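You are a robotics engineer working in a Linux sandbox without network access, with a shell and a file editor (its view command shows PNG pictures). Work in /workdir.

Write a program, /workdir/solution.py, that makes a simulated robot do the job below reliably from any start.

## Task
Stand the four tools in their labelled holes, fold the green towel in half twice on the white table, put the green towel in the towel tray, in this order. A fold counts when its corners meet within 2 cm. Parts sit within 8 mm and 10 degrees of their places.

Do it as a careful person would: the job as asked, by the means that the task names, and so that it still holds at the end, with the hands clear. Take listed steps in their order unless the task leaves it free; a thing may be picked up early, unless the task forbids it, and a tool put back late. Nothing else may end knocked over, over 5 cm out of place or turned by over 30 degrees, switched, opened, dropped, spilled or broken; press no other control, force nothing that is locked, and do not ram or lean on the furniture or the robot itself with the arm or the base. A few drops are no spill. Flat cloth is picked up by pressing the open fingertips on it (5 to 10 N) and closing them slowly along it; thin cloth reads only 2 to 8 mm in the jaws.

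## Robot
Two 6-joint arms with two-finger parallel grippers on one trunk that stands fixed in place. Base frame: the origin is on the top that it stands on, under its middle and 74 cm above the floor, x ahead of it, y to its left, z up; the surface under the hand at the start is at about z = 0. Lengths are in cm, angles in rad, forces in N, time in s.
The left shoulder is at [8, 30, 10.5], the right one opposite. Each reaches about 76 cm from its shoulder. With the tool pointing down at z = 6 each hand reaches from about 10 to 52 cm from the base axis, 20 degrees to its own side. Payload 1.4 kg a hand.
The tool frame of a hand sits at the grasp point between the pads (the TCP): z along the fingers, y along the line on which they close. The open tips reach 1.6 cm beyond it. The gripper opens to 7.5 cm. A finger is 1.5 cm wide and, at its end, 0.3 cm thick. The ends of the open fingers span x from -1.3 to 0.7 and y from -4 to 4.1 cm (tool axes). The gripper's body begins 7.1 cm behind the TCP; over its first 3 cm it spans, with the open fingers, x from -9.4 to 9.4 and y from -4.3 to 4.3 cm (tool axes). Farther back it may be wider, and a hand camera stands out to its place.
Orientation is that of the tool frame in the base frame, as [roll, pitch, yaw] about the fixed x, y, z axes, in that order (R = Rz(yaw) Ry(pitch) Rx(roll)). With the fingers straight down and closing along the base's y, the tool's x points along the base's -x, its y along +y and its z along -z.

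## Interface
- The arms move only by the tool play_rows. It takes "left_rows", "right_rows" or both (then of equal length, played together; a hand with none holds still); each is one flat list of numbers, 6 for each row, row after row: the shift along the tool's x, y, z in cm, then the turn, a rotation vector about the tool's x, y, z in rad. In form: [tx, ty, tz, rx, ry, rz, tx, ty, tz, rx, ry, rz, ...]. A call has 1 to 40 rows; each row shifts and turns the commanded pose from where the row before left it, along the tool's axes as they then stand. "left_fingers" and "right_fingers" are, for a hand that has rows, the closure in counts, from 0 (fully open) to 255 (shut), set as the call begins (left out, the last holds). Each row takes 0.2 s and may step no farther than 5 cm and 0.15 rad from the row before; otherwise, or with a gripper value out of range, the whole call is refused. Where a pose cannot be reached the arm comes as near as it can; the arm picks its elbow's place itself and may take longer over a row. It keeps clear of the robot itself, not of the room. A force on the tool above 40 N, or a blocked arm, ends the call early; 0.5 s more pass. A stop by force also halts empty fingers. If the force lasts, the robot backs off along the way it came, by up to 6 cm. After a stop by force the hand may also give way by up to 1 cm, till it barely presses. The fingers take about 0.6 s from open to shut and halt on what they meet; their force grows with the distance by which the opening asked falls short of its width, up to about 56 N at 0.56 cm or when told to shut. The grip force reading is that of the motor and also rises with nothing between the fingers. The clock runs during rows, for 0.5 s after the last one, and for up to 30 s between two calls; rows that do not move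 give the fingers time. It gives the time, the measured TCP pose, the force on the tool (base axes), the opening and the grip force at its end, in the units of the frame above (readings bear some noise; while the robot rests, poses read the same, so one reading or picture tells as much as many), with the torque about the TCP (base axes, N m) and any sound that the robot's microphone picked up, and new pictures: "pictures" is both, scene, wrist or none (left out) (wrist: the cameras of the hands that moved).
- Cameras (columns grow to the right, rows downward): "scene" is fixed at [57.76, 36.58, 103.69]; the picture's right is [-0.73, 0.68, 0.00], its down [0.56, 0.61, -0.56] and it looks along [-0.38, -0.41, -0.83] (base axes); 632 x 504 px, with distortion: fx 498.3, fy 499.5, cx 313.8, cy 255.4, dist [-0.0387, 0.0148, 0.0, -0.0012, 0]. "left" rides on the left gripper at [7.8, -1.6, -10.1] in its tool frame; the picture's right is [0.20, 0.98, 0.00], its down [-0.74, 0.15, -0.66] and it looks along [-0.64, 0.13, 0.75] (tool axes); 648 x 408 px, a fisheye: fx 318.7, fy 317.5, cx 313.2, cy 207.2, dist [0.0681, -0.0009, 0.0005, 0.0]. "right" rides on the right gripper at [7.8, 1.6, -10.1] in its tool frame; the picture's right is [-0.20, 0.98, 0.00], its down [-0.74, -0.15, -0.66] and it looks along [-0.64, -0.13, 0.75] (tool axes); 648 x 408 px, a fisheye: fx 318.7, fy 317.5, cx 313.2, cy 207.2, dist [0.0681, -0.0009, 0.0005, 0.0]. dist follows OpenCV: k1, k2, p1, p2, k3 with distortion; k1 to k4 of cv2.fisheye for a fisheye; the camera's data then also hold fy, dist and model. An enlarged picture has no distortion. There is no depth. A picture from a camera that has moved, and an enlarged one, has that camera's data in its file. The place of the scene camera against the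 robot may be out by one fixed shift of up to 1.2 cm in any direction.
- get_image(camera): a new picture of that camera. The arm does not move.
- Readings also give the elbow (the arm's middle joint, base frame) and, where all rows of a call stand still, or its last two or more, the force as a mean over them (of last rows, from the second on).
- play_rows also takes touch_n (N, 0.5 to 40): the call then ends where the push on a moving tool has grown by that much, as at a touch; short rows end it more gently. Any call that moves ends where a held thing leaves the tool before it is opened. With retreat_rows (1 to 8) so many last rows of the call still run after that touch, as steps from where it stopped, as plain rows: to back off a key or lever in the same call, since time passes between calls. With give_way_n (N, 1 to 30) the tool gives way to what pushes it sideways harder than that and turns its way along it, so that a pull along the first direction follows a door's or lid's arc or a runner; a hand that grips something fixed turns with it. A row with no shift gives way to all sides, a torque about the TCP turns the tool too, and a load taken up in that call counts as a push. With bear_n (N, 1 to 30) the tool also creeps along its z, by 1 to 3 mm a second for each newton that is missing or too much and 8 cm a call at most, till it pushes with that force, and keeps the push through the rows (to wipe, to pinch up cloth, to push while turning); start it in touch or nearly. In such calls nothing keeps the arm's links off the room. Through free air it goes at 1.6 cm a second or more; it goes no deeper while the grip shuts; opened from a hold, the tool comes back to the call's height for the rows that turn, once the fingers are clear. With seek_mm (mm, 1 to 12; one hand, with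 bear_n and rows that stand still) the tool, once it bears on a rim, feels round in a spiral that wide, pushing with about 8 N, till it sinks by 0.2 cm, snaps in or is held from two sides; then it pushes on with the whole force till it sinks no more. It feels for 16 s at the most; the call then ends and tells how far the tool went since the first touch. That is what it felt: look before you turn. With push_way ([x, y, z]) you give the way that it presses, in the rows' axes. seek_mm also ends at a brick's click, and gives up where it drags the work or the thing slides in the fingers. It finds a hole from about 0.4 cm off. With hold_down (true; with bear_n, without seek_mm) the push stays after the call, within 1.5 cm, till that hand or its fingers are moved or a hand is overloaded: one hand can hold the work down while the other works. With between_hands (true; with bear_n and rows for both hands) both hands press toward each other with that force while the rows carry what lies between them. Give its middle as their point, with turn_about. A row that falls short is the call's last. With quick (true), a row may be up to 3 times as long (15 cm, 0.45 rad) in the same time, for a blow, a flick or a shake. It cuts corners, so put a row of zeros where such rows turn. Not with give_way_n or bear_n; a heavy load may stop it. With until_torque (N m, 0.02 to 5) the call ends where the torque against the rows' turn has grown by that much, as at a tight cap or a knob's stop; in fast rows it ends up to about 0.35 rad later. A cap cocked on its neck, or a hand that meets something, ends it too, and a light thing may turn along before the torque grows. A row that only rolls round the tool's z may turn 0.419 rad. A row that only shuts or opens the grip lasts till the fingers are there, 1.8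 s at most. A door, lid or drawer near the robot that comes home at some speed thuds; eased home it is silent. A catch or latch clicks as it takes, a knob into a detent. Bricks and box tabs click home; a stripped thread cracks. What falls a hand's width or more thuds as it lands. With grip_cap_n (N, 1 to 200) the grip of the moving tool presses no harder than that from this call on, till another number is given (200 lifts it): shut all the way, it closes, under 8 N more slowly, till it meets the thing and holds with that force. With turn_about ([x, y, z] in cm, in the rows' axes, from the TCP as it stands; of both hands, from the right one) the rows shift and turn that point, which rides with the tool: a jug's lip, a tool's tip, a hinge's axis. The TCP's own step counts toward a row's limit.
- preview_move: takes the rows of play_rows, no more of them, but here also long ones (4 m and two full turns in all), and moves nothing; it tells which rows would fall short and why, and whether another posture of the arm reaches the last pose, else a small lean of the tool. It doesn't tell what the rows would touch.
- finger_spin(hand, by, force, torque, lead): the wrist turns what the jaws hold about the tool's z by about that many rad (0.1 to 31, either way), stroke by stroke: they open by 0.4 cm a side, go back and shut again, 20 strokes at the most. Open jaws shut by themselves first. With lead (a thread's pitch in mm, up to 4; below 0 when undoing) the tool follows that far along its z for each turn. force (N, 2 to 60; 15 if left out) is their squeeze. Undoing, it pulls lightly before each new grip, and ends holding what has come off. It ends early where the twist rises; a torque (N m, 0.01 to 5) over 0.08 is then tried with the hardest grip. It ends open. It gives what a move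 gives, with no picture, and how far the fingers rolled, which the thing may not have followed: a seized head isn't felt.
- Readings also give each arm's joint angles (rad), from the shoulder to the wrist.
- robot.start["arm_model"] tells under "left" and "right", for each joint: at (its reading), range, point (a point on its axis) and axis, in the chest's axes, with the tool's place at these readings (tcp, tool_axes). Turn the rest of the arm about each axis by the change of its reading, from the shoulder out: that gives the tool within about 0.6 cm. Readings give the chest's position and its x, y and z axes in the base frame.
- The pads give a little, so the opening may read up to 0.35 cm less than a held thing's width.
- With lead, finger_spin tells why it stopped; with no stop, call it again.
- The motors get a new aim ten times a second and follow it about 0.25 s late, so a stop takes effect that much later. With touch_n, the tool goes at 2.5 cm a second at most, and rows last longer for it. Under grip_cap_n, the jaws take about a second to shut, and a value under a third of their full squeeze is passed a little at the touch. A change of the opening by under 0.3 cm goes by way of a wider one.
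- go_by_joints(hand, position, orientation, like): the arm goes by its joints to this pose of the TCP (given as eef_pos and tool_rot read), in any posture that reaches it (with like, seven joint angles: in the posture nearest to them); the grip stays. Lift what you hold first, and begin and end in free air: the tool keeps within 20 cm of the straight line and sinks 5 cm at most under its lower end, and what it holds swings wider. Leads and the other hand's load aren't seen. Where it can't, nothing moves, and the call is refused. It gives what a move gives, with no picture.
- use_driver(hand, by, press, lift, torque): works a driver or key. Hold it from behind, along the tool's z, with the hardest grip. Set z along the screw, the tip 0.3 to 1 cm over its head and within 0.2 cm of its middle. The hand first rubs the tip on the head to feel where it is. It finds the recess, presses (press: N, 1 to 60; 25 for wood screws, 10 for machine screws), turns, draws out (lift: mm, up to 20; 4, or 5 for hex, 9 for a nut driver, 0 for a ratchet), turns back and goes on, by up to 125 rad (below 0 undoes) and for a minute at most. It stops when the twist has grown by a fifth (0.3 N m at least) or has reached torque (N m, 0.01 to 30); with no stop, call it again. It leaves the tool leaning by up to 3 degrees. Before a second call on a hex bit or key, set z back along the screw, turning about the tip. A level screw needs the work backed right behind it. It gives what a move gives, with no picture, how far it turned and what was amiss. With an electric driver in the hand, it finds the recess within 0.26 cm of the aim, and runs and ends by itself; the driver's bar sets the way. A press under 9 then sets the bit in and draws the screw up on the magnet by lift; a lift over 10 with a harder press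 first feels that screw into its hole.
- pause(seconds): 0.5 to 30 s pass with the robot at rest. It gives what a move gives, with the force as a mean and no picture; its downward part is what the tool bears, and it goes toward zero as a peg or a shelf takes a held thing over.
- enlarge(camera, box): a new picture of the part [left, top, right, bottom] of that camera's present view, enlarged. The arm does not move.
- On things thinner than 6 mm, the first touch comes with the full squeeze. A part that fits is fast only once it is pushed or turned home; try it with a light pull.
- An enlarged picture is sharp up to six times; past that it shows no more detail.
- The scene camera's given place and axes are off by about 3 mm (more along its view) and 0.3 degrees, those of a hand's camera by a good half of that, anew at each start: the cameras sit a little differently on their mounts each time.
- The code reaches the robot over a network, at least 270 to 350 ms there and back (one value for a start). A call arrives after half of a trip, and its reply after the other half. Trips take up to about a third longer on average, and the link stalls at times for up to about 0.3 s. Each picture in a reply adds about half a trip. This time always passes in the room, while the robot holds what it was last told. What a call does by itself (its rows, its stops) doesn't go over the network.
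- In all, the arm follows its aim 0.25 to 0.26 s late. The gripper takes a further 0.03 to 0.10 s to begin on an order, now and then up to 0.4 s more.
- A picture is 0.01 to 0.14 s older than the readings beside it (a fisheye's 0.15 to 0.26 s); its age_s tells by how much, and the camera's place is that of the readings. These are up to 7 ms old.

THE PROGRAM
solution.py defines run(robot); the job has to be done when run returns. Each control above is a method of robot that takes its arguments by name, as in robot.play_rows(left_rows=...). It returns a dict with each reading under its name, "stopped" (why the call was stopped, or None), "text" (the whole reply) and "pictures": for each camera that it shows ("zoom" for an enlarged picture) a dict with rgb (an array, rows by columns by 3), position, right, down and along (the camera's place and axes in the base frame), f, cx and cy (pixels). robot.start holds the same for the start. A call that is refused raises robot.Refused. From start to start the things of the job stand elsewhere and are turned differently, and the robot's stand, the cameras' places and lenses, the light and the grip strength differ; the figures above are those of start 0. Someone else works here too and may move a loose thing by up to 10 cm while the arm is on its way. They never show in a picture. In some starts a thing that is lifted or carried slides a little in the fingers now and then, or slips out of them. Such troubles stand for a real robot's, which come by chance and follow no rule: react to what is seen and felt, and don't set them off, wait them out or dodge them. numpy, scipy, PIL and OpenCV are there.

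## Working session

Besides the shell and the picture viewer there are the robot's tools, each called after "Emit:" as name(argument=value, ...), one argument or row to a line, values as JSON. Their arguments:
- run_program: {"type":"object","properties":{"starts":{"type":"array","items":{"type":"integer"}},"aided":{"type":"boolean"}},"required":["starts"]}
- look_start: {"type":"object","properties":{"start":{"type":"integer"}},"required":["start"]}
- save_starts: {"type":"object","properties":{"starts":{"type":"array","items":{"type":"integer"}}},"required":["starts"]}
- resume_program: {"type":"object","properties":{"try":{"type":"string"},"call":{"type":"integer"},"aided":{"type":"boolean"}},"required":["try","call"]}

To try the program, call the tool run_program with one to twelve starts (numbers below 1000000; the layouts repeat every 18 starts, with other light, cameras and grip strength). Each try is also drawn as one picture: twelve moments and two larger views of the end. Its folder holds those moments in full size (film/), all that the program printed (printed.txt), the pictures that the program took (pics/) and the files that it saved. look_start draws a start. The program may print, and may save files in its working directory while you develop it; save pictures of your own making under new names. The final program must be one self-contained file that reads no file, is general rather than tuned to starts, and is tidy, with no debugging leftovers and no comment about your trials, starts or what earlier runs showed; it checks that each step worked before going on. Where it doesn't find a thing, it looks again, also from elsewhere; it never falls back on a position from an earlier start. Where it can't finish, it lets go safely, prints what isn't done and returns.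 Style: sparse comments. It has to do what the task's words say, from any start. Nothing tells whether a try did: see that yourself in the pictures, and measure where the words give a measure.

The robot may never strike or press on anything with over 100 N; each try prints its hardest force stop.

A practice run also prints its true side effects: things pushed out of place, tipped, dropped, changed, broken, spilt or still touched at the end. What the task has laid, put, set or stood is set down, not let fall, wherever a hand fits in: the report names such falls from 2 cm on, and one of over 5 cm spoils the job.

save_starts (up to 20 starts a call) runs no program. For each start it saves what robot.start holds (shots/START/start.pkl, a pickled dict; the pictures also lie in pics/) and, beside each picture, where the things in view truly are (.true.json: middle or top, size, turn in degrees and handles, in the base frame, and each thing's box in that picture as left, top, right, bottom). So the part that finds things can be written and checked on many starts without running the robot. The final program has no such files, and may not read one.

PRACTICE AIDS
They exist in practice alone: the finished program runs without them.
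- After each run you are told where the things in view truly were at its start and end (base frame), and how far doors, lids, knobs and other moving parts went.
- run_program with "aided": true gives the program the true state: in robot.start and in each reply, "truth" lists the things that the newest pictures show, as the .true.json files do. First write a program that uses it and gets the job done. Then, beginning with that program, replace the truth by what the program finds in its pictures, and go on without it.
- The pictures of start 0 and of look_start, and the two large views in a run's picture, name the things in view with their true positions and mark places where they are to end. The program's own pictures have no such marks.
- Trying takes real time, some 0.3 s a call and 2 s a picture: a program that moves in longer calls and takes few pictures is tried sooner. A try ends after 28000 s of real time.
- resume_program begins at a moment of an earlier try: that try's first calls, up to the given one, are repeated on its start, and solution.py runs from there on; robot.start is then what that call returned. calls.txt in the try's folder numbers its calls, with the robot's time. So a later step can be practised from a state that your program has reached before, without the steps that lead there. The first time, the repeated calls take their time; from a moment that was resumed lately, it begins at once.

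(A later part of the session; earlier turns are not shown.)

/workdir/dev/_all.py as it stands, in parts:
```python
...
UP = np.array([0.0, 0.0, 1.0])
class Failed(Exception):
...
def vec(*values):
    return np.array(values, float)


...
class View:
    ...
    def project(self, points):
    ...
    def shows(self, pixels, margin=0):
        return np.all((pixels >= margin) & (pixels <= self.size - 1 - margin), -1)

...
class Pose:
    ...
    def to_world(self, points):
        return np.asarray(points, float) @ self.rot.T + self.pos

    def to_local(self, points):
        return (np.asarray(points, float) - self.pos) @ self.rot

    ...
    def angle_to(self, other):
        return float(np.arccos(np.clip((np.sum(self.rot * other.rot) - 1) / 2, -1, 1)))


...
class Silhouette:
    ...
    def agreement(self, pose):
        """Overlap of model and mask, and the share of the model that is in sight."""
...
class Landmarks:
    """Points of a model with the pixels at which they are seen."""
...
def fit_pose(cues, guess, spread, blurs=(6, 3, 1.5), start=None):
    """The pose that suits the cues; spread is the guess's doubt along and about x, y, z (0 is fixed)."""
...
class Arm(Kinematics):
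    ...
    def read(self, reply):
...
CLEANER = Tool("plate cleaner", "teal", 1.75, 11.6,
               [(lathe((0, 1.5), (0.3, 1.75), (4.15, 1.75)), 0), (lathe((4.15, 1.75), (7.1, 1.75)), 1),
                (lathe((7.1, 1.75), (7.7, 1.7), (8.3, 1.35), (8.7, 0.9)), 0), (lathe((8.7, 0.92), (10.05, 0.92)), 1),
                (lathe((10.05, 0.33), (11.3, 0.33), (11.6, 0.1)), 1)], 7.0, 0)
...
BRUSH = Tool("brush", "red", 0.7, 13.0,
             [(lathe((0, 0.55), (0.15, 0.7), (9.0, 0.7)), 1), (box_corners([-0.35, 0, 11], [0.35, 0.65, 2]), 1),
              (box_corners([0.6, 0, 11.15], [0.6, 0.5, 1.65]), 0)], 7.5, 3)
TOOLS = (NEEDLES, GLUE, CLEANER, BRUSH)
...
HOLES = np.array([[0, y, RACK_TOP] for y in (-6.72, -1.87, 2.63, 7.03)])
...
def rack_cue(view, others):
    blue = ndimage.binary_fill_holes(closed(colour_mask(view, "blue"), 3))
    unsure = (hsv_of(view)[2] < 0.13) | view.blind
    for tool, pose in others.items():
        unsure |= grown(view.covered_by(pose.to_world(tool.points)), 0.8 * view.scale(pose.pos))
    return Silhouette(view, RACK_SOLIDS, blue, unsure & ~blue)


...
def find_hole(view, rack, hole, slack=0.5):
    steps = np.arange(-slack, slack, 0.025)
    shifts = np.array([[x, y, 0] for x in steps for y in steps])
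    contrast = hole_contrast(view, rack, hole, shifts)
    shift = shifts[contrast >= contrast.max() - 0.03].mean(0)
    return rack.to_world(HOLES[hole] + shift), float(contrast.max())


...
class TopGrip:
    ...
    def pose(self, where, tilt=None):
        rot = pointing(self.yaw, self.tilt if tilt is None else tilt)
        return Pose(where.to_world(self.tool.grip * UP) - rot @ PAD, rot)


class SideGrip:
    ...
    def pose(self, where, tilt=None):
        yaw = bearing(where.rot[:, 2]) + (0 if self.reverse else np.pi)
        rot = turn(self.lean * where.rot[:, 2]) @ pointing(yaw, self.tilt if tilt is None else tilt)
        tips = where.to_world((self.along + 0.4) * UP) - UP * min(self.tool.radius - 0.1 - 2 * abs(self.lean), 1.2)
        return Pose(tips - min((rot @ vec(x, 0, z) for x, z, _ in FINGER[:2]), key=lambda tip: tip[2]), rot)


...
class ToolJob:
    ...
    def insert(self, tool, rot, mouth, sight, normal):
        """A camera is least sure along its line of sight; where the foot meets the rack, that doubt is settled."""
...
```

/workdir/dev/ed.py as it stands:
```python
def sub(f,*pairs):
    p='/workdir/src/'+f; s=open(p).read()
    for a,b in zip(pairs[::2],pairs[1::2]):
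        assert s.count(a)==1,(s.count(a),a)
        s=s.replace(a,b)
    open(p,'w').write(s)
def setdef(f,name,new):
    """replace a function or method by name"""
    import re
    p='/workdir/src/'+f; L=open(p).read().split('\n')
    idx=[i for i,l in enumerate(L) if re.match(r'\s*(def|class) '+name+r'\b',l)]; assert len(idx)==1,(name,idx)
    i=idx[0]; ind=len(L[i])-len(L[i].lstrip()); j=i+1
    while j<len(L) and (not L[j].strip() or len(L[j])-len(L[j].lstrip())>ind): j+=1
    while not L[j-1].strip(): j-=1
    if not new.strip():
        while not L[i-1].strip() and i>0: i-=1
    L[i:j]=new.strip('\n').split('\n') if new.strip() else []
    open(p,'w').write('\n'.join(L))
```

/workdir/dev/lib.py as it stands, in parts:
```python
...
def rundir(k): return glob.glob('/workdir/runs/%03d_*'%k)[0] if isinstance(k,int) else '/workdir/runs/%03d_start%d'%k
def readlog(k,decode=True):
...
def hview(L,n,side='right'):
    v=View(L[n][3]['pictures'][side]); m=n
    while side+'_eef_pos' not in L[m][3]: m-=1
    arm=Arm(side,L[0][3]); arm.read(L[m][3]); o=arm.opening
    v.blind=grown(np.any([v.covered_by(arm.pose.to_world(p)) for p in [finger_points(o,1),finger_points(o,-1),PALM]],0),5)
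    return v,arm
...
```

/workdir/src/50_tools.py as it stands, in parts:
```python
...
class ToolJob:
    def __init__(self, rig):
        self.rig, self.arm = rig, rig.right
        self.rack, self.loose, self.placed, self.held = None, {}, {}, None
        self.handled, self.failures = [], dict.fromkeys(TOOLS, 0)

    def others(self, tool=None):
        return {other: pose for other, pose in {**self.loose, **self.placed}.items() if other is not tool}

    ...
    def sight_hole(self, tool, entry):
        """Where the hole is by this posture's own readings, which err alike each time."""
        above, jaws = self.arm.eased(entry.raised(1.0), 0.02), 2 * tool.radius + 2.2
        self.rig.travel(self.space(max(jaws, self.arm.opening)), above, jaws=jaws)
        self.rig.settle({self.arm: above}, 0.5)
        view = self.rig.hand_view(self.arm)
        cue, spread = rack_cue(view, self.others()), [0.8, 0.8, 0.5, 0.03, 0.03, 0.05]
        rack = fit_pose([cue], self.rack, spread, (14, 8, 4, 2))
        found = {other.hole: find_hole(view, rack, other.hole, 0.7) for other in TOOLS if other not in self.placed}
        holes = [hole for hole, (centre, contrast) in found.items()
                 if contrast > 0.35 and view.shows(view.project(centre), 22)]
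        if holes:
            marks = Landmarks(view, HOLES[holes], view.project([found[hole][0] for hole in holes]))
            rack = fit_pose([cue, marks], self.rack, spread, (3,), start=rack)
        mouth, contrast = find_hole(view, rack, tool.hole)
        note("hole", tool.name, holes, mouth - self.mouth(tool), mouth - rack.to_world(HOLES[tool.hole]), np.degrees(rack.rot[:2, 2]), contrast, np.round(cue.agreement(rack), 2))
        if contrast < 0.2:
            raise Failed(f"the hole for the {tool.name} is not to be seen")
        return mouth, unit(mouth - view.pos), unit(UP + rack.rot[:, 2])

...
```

View /workdir/v/m.png

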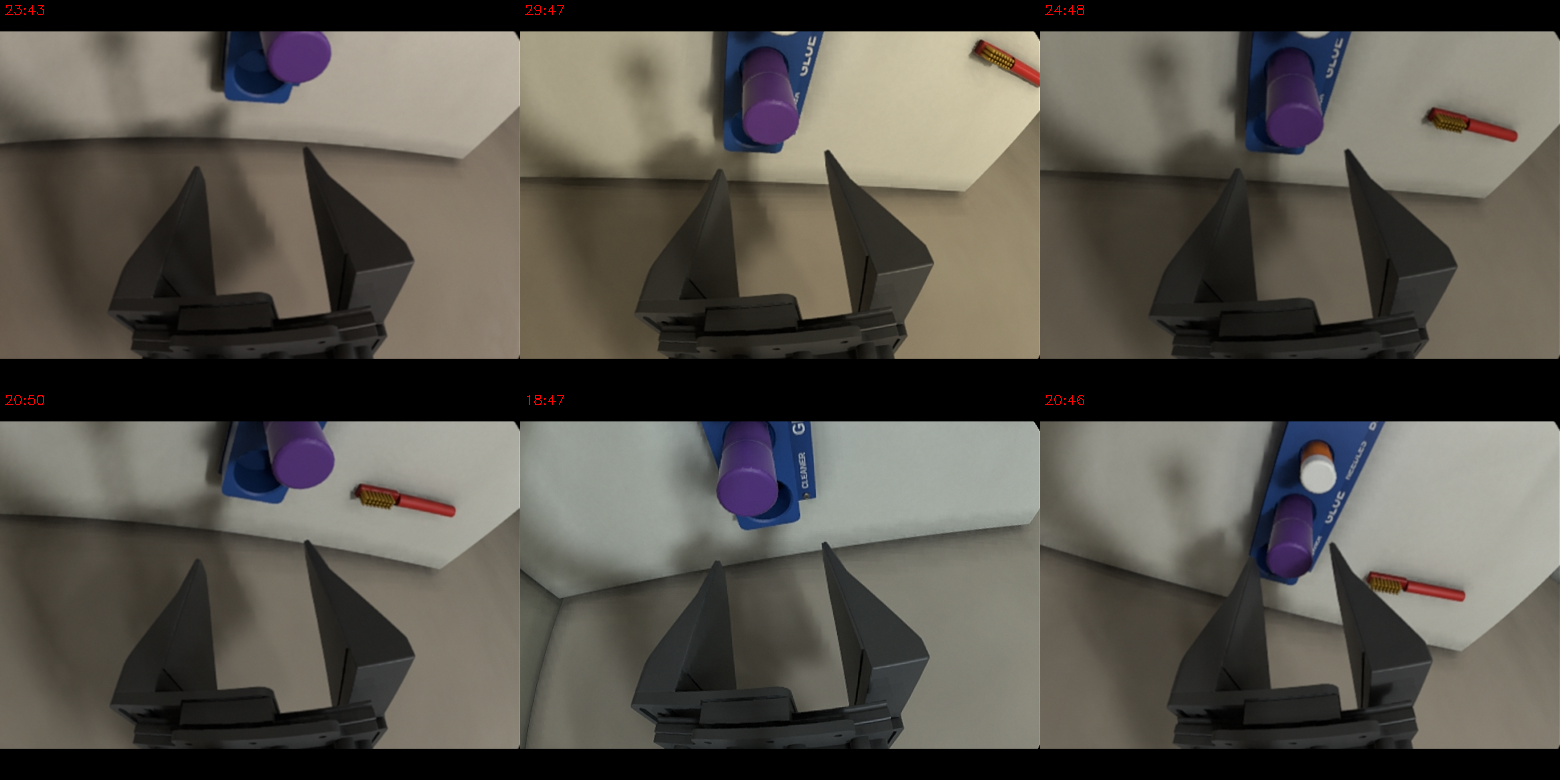

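```bash
cd /workdir && cat > dev/b2.py <<'EOF'
import sys,re; sys.path.insert(0,'/workdir/dev')
from lib import *
RACK=Pose([15.5,-46.45,0],np.eye(3))
def fit(view,guess,spread,placed,tool,start=None,blurs=(14,8,4,2)):
    cue=rack_cue(view,placed)
    rack=fit_pose([cue],guess,spread,blurs)
    found={o.hole:find_hole(view,rack,o.hole,0.7) for o in TOOLS if o not in placed}
    holes=[h for h,(c,k) in found.items() if k>0.35 and view.shows(view.project(c),22)]
    if holes:
        marks=Landmarks(view,HOLES[holes],view.project([found[h][0] for h in holes]))
        rack=fit_pose([cue,marks],guess,spread,(3,),start=rack)
    m,k=find_hole(view,rack,tool.hole)
    return rack,m,k,cue.agreement(rack)[0]
for run,s in [(47,s) for s in (18,19,20,23,24,28,29,30)]:
    L=readlog((run,s),False); prev=None; done=set()
    for l in open(rundir((run,s))+'/printed.txt'):
        m=re.match(r'\[(\d+) \d+s\] hole (.*?) \[',l)
        if not m: continue
        n=int(m[1]); tool=[t for t in TOOLS if t.name==m[2]][0]
        if tool in done or tool is BRUSH: continue
        done.add(tool)
        p=L[n][3]['pictures']['right']; p['rgb']=cv2.imdecode(p['rgb'],1); v,arm=hview(L,n)
        placed={t:Pose(RACK.to_world(HOLES[t.hole])-3*UP,np.eye(3)) for t in done if t is not tool}
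        nom=RACK.to_world(HOLES[tool.hole])
        r,mo,k,a=fit(v,RACK,[0.8,0.8,0.5,0.03,0.03,0.05],placed,tool)
        out='%d %-5s yaw %.2f tilt %.2f | %s %s k %.2f a %.2f'%(s,tool.name[:5],arm.joints[0]-arm.joints[5],np.arccos(-arm.pose.rot[2,2]),(r.to_world(HOLES[tool.hole])-nom).round(1),np.degrees(r.rot[:2,2]).round(0),k,a)
        if prev and tool is CLEANER:
            r2,mo,k,a=fit(v,prev,[0.4,0.4,0.12,0.008,0.008,0.02],placed,tool)
            out+=' | %s %s k %.2f a %.2f'%((r2.to_world(HOLES[tool.hole])-nom).round(1),(mo-nom).round(1)[:2],k,a)
        prev=r; print(out)
EOF
python3 dev/b2.py
```

```text
18 needl yaw -1.25 tilt 0.01 | [-0.2 -0.6  0.1] [1. 1.] k 0.77 a 0.96
18 bed g yaw -1.19 tilt 0.00 | [-0.3 -0.3  0.9] [ 2. -1.] k 0.75 a 0.97
18 plate yaw -1.51 tilt 0.30 | [-0.3 -0.5  0.8] [1. 0.] k 0.65 a 0.94 | [-0.3 -0.4  0.9] [-0.3 -0.4] k 0.62 a 0.94
19 needl yaw -1.18 tilt 0.01 | [-1.  -1.5  0.1] [2. 4.] k 0.72 a 0.95
19 bed g yaw -1.10 tilt 0.01 | [-1.2 -1.   1.1] [5. 1.] k 0.64 a 0.97
19 plate yaw -1.23 tilt 0.30 | [-1.4 -1.5  1. ] [1. 1.] k 0.34 a 0.99 | [-1.2 -1.   1.4] [-1.2 -1. ] k 0.35 a 0.97
20 needl yaw -1.16 tilt 0.01 | [0.9 1.4 0.1] [ 1. -2.] k 0.82 a 0.97
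20 bed g yaw -1.05 tilt 0.00 | [1.  1.4 0. ] [-0. -1.] k 0.75 a 0.97
20 plate yaw -1.10 tilt 0.31 | [ 1.4  0.6 -1.3] [6. 6.] k 0.40 a 0.88 | [ 1.1  1.3 -0.2] [1.1 1.3] k 0.54 a 0.83
23 needl yaw -1.55 tilt 0.02 | [1.  2.  0.2] [-0. -3.] k 0.80 a 0.98
23 bed g yaw -0.81 tilt 0.01 | [ 0.8  1.8 -0.2] [ 2. -1.] k 0.71 a 0.88
23 plate yaw -1.23 tilt 0.31 | [1.1 2.  0.2] [1. 2.] k 0.48 a 0.80 | [ 0.8  0.6 -0.7] [0.8 0.8] k 0.21 a 0.91
24 needl yaw -1.10 tilt 0.01 | [-0.3 -1.8  0.3] [1. 3.] k 0.76 a 0.96
24 bed g yaw -1.03 tilt 0.01 | [-0.5 -1.7  0.8] [2. 2.] k 0.71 a 0.98
24 plate yaw -1.22 tilt 0.31 | [-0.7  1.3  0.5] [-4.  2.] k 0.15 a 0.87 | [-0.7 -2.   1.1] [-0.5 -2. ] k 0.34 a 0.76
28 needl yaw -1.82 tilt 0.15 | [-0.6  1.2 -0. ] [ 2. -1.] k 0.79 a 0.97
28 bed g yaw -1.16 tilt 0.01 | [-0.5  1.2  0.7] [ 5. -2.] k 0.76 a 0.97
28 plate yaw -1.15 tilt 0.31 | [-0.5  1.5  0.7] [5. 2.] k 0.53 a 0.96 | [-0.5  1.5  0.6] [-0.4  1.5] k 0.55 a 0.96
29 needl yaw -1.16 tilt 0.01 | [-0.5 -2.   0.2] [1. 4.] k 0.81 a 0.96
29 bed g yaw -1.10 tilt 0.17 | [-0.6 -1.8  1.1] [2. 3.] k 0.73 a 0.98
29 plate yaw -1.20 tilt 0.31 | [-1.   1.1  0.4] [-3.  2.] k 0.17 a 0.80 | [-0.7 -2.   1.4] [-0.7 -2. ] k 0.39 a 0.70
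30 needl yaw -1.25 tilt 0.01 | [-0.4 -0.8  0.2] [2. 2.] k 0.81 a 0.96
30 bed g yaw -1.11 tilt 0.00 | [-0.6 -0.6  0.7] [3. 1.] k 0.78 a 0.98
30 plate yaw -1.18 tilt 0.30 | [-0.5 -0.5  1. ] [2. 1.] k 0.57 a 0.91 | [-0.4 -0.6  0.9] [-0.4 -0.6] k 0.59 a 0.91
```

```bash
cd /workdir && python3 - <<'EOF'
s=open('dev/b2.py').read()
s=s.replace("r2,mo,k,a=fit(v,prev,[0.4,0.4,0.12,0.008,0.008,0.02],placed,tool)","placed={t:Pose(prev.to_world(RACK.to_local(p.pos)),prev.rot) for t,p in placed.items()}; r2,mo,k,a=fit(v,prev,[0.15,0.15,0.06,0.004,0.004,0.01],placed,tool,blurs=(6,3))")
s=s.replace("prev=r; print(out)","prev=r\n        if tool is CLEANER: print(out)").replace("[(47,s) for s in (18,19,20,23,24,28,29,30)]","[(47,s) for s in (18,19,20,23,24,28,29,30)]+[(6,s) for s in (3,4,7,8,9,13)]").replace("out+=' | %s","out+=' prior %s'%(prev.to_world(HOLES[0])-nom).round(1)+' | %s")
open('dev/b2.py','w').write(s)
EOF
python3 dev/b2.py; grep -h -B3 "brush is no longer" runs/047_start*/printed.txt | cut -c1-200 | grep -v survey; grep -c "brush is no longer" runs/047_start*/printed.txt | grep -v :0;  grep -h lowered runs/047_start{18,19,20,24,28,30}/printed.txt | awk '{printf "%s ", $4}'
```

```text
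18 plate yaw -1.51 tilt 0.30 | [-0.3 -0.5  0.8] [1. 0.] k 0.65 a 0.94 prior [-0.2 -0.3  0.8] | [-0.3 -0.4  0.9] [-0.3 -0.4] k 0.62 a 0.96
19 plate yaw -1.23 tilt 0.30 | [-1.4 -1.5  1. ] [1. 1.] k 0.34 a 0.99 prior [-1.  -1.   1.2] | [-1.2 -1.1  1.3] [-1.2 -1.1] k 0.35 a 0.96
20 plate yaw -1.10 tilt 0.31 | [ 1.4  0.6 -1.3] [6. 6.] k 0.40 a 0.88 prior [ 1.   1.4 -0.1] | [ 1.1  1.3 -0.1] [1.1 1.3] k 0.52 a 0.95
23 plate yaw -1.23 tilt 0.31 | [1.1 2.  0.2] [1. 2.] k 0.48 a 0.80 prior [ 0.7  1.8 -0.3] | [ 1.   1.9 -0.3] [1.  1.9] k 0.46 a 0.97
24 plate yaw -1.22 tilt 0.31 | [-0.7  1.3  0.5] [-4.  2.] k 0.15 a 0.87 prior [-0.6 -1.7  1. ] | [-0.6 -1.9  1.1] [-0.5 -2. ] k 0.34 a 0.95
28 plate yaw -1.15 tilt 0.31 | [-0.5  1.5  0.7] [5. 2.] k 0.53 a 0.96 prior [-0.3  1.2  0.5] | [-0.5  1.4  0.6] [-0.4  1.4] k 0.53 a 0.94
29 plate yaw -1.20 tilt 0.31 | [-1.   1.1  0.4] [-3.  2.] k 0.17 a 0.80 prior [-0.5 -1.8  1.3] | [-0.7 -1.9  1.4] [-0.7 -1.9] k 0.39 a 0.95
30 plate yaw -1.18 tilt 0.30 | [-0.5 -0.5  1. ] [2. 1.] k 0.57 a 0.91 prior [-0.6 -0.6  0.8] | [-0.4 -0.6  0.8] [-0.4 -0.6] k 0.59 a 0.97
3 plate yaw -1.20 tilt 0.30 | [ 0.  -0.5  0.9] [ 0. -0.] k 0.45 a 0.95 prior [-0.1 -0.1  1.1] | [ 0.  -0.3  1.1] [-0.  -0.3] k 0.43 a 0.97
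4 plate yaw -1.38 tilt 0.30 | [-0.5 -0.4  1.2] [1. 1.] k 0.43 a 0.86 prior [-0.3 -0.3  1.2] | [-0.4 -0.3  1.3] [-0.4 -0.3] k 0.43 a 0.94
7 plate yaw -1.23 tilt 0.30 | [-0.4  1.   0.7] [2. 1.] k 0.41 a 0.97 prior [-0.2  0.9  0.5] | [-0.3  0.9  0.5] [-0.3  0.9] k 0.41 a 0.95
8 plate yaw -1.15 tilt 0.30 | [-0.4 -1.5  1. ] [ 2. -0.] k 0.57 a 0.80 prior [-0.3 -1.   1. ] | [-0.4 -1.4  1.1] [-0.4 -1.4] k 0.57 a 0.96
9 plate yaw -1.26 tilt 0.30 | [-0.2  1.2  0.3] [1. 2.] k 0.51 a 0.97 prior [0.  1.1 0.3] | [-0.2  1.2  0.4] [-0.2  1.2] k 0.46 a 0.94
13 plate yaw -1.23 tilt 0.31 | [-0.7 -1.8  0.7] [ 2. -1.] k 0.48 a 0.79 prior [-1.  -1.5  0.7] | [-0.7 -1.6  0.8] [-0.7 -1.6] k 0.47 a 0.95
[92 168s] plan brush 0.463 {'along': 4.8, 'tilt': 0.52, 'cost': 0.18, 'lean': 0.0, 'reverse': 0, 'jaws': 3.6, 'rise': 4.5} [ 0.44  0.15  0.92  1.39  0.66 -0.46]
[92 168s] clearing 1.6 {'along': 5.85, 'tilt': 0, 'cost': 0.0, 'lean': 0, 'reverse': 0, 'jaws': 3.6, 'rise': 4.5}
[94 174s] seen brush (([ 5.94,  1.7 , -0.39]), ([113.26,  17.  ,  -2.71]))
Trying again: the brush is no longer where it was
--
[98 182s] plan brush 0.463 {'along': 4.8, 'tilt': 0.52, 'cost': 0.18, 'lean': 0.0, 'reverse': 0, 'jaws': 3.6, 'rise': 4.5} [ 0.44  0.15  0.92  1.39  0.66 -0.46]
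[98 182s] clearing 1.6 {'along': 5.85, 'tilt': 0, 'cost': 0.0, 'lean': 0, 'reverse': 0, 'jaws': 3.6, 'rise': 4.5}
[100 186s] seen brush (([ 5.94,  1.64, -0.36]), ([113.21,  17.02,  -3.45]))
Trying again: the brush is no longer where it was
--
[104 194s] plan brush 0.463 {'along': 4.8, 'tilt': 0.52, 'cost': 0.18, 'lean': 0.0, 'reverse': 0, 'jaws': 3.6, 'rise': 4.5} [ 0.44  0.15  0.92  1.39  0.66 -0.46]
[104 194s] clearing 1.6 {'along': 5.85, 'tilt': 0, 'cost': 0.0, 'lean': 0, 'reverse': 0, 'jaws': 3.6, 'rise': 4.5}
[106 199s] seen brush (([ 5.98,  1.67, -0.36]), ([113.25,  17.07,  -2.77]))
Trying again: the brush is no longer where it was
--
[159 293s] plan brush 0.463 {'along': 4.8, 'tilt': 0.52, 'cost': 0.18, 'lean': 0.0, 'reverse': 0, 'jaws': 3.6, 'rise': 4.5} [ 0.44  0.14  0.93  1.39  0.66 -0.46]
[159 293s] clearing 1.6 {'along': 5.85, 'tilt': 0, 'cost': 0.0, 'lean': 0, 'reverse': 0, 'jaws': 3.6, 'rise': 4.5}
[161 298s] seen brush (([ 5.71,  2.68, -0.6 ]), ([109.63,  33.16,  -2.34]))
Trying again: the brush is no longer where it was
--
[270 480s] plan brush 0.463 {'along': 4.8, 'tilt': 0.52, 'cost': 0.18, 'lean': 0.0, 'reverse': 0, 'jaws': 3.6, 'rise': 4.5} [ 0.44  0.14  0.93  1.39  0.66 -0.46]
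[270 480s] clearing 1.6 {'along': 5.85, 'tilt': 0, 'cost': 0.0, 'lean': 0, 'reverse': 0, 'jaws': 3.6, 'rise': 4.5}
[272 484s] seen brush (([ 5.61,  2.68, -0.5 ]), ([109.54,  33.46,  -2.27]))
Trying again: the brush is no longer where it was
runs/047_start20/printed.txt:3
runs/047_start23/printed.txt:2
3.207 3.498 3.484 3.936 3.532 4.005 3.629 3.947 2.997 2.961 -0.963 0.385 0.32 0.337 0.133 2.698 3.488 3.666 3.645 3.822 -0.241 -0.072 3.14 2.811 3.267 0.541 3.233 3.05 3.387 3.442 0.517 3.194 4.054 
```

```bash
cd /workdir && python3 - <<'EOF'
import sys; sys.path.insert(0,'/workdir/dev')
from ed import *
sub('50_tools.py',"""        cue, spread = rack_cue(view, self.others()), [0.8, 0.8, 0.5, 0.03, 0.03, 0.05]
        rack = fit_pose([cue], self.rack, spread, (14, 8, 4, 2))
""","""        guess, spread, blurs = self.rack, vec(0.8, 0.8, 0.5, 0.03, 0.03, 0.05), (14, 8, 4, 2)
        for hand, rack in self.sightings:
            if hand.angle_to(above) < 0.9:
                guess, spread, blurs = rack, vec(0.2, 0.2, 0.1, 0.006, 0.006, 0.012), (7, 3)
        cue = rack_cue(view, {other: Pose(guess.to_world(self.rack.to_local(pose.pos)), guess.rot @ self.rack.rot.T @ pose.rot)
                              for other, pose in self.others().items()})
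        rack = fit_pose([cue], guess, spread, blurs)
""","rack = fit_pose([cue, marks], self.rack, spread","rack = fit_pose([cue, marks], guess, spread",
"""        if contrast < 0.2:
            raise Failed(f"the hole for the {tool.name} is not to be seen")
""","""        if contrast < 0.25 and cue.agreement(rack)[0] < 0.92:
            self.sightings = []
            raise Failed(f"the hole for the {tool.name} is not to be seen")
        self.sightings.append((above, rack))
""","self.handled, self.failures = [], dict.fromkeys(TOOLS, 0)","self.handled, self.sightings, self.failures = [], [], dict.fromkeys(TOOLS, 0)")
EOF
awk '/def find_tool|def tool_cue|def fit_tool|^class Tool|^BRUSH/{p=1} /^RACK|def rack_cue|def stands_in|def lying/{p=0} p' src/40_things.py; grep "survey" runs/047_start20/printed.txt | sed -n 4,7p | cut -c1-200;  grep -A12 "106 199s" runs/047_start20/printed.txt | cut -c1-160 | tail -9; python3 dev/lm.py 3 450 full 47_20 94 47_23 161 47_20 92
```

```text
class Tool:
    """Its frame sits in the middle of its foot, z along the tool."""

    def __init__(self, name, colour, radius, length, solids, grip, hole):
        self.name, self.colour, self.radius, self.length = name, colour, radius, length
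        self.solids, self.grip, self.hole = solids, grip, hole
        self.points = np.vstack([points for points, _ in solids])
        self.colour_middle = np.mean(next(points for points, coloured in solids if coloured), 0)


CLEANER = Tool("plate cleaner", "teal", 1.75, 11.6,
               [(lathe((0, 1.5), (0.3, 1.75), (4.15, 1.75)), 0), (lathe((4.15, 1.75), (7.1, 1.75)), 1),
                (lathe((7.1, 1.75), (7.7, 1.7), (8.3, 1.35), (8.7, 0.9)), 0), (lathe((8.7, 0.92), (10.05, 0.92)), 1),
                (lathe((10.05, 0.33), (11.3, 0.33), (11.6, 0.1)), 1)], 7.0, 0)
GLUE = Tool("bed glue", "purple", 1.3, 9.2,
            [(lathe((0, 1.3), (1.4, 1.3)), 0), (lathe((1.4, 1.3), (9.05, 1.3), (9.2, 1.15)), 1)], 7.6, 1)
NEEDLES = Tool("needle tube", "orange", 0.9, 7.4,
               [(lathe((0, 0.75), (0.15, 0.9), (6.35, 0.9)), 1), (lathe((6.35, 0.95), (7.4, 0.95)), 0)], 6.3, 2)
BRUSH = Tool("brush", "red", 0.7, 13.0,
             [(lathe((0, 0.55), (0.15, 0.7), (9.0, 0.7)), 1), (box_corners([-0.35, 0, 11], [0.35, 0.65, 2]), 1),
              (box_corners([0.6, 0, 11.15], [0.6, 0.5, 1.65]), 0)], 7.5, 3)
TOOLS = (NEEDLES, GLUE, CLEANER, BRUSH)

# Rack frame: on the table under the block's middle, x toward the labels, y from the widest hole to the narrowest.
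def tool_cue(view, tool, point, others):
    scale = view.scale(point)
    mask = grown(colour_mask(view, tool.colour), 2 + 0.1 * scale) & colour_mask(view, tool.colour, 0.6)
    mask = closed(mask, 1 + 0.2 * scale)
    return Silhouette(view, tool.solids, mask, hidden_by(view, others, point) & ~grown(mask, 1))


def fit_tool(cue, guess, height, spread, blurs=(6, 3, 1.5)):
    """Fits the tool's pose, turning it about the point this high on its axis."""
    lift = vec(0, 0, height)
    shifted = Silhouette(cue.view, [(points - lift, coloured) for points, coloured in cue.solids], cue.mask, cue.hidden)
    pose = fit_pose([shifted], Pose(guess.to_world(lift), guess.rot), spread, blurs)
    return Pose(pose.to_world(-lift), pose.rot)


def find_tool(view, tool, others, doubt=0.0, rack=None):
    """The tool's pose on the table or the rack, or None; doubt (cm) is that of the camera's height."""
    best, least = None, 0.6
    for blob in blobs(closed(colour_mask(view, tool.colour), 3) & ~view.blind, 25)[:4]:
        pixels = pixels_of(blob)
        middle = view.on_level(pixels.mean(0), tool.colour_middle[2])
        flat = view.on_level(pixels, RACK_TOP + tool.radius)
        if rack is None or block(rack, RACK_SOLIDS[1][0])(flat.mean(0)) > tool.radius + 0.1:
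            flat = view.on_level(pixels, tool.radius)
        guesses = [] if tool is BRUSH else [Pose(at(middle, 0), np.eye(3))]
        axis = bearing(np.linalg.eigh(np.cov(flat[:, :2].T))[1][:, 1])
        for direction in (axis, axis + np.pi):
            guesses.append(lying(flat.mean(0) - tool.colour_middle[2] * heading(direction), direction))
        for guess in guesses:
            scale = view.scale(guess.pos)
            if not on_table(guess.to_world(tool.colour_middle), -3 * doubt) or len(pixels) < 1.5 * scale ** 2:
                continue
            cue = tool_cue(view, tool, guess.pos, others)
            spread = [2, 2, doubt, 0.06 * doubt, 0.06 * doubt, 0 if is_standing(guess) else 0.5]
            pose = fit_tool(cue, guess, tool.length / 2, spread, (0.6 * scale, 0.25 * scale, 1.5))
            overlap, in_sight = cue.agreement(pose)
            score = overlap + (0.08 if is_standing(pose) else 0) - max(0, 0.6 - in_sight)
            if score > least and abs(pose.pos[2] - guess.pos[2]) < 3:
                best, least = pose, score
        if least > 0.85:
            break
    return best


[92 168s] survey {'brush': (([ 32.29, -53.51,   0.7 ]), -82)} ['needle tube', 'bed glue', 'plate cleaner']
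[98 182s] survey {'brush': (([ 32.3 , -53.51,   0.7 ]), -82)} ['needle tube', 'bed glue', 'plate cleaner']
[104 194s] survey {'brush': (([ 32.29, -53.51,   0.7 ]), -82)} ['needle tube', 'bed glue', 'plate cleaner']
[110 207s] survey {'brush': (([ 32.28, -53.51,   0.7 ]), -82)} ['needle tube', 'bed glue', 'plate cleaner']
[110 207s] clearing 1.6 {'along': 5.85, 'tilt': 0, 'cost': 0.0, 'lean': 0, 'reverse': 0, 'jaws': 3.6, 'rise': 4.5}
[112 212s] seen brush (([ 0.12,  0.78, -0.09]), ([ 0.06, -0.27,  1.49]))
[117 220s] table at [ 0.09 -0.17  0.11] [0.3 0.  0.8]
[118 223s] gripped 1.27 [ 0.03 -0.12  0.06] [-0.02  0.03  0.23]
[121 231s] set down [ 0.17 -0.1   0.34] ([31.9, -40.6, 1.3], 92, 0.0)
[125 238s] in hole? brush [ 0.06 -0.17 -1.49] [-0.44  4.  ] [0. 0.]
[125 238s] survey {'brush': (([ 32.06, -40.35,   0.7 ]), 249)} ['needle tube', 'bed glue', 'plate cleaner']
[125 238s] plan brush 1.6 {'along': 5.5, 'tilt': 0.68, 'cost': 0.02, 'lean': 0.0, 'reverse': 0, 'jaws': 3.6, 'rise': 4.5} [ 0.4  -0.06  0.9   1.43  0.61 -0.59]
[127 244s] hole brush [3] [-0.55 -0.4   0.96] [0.   0.02 0.  ] [ 4.88 -2.12] 0.765 [0.93 0.66]
```

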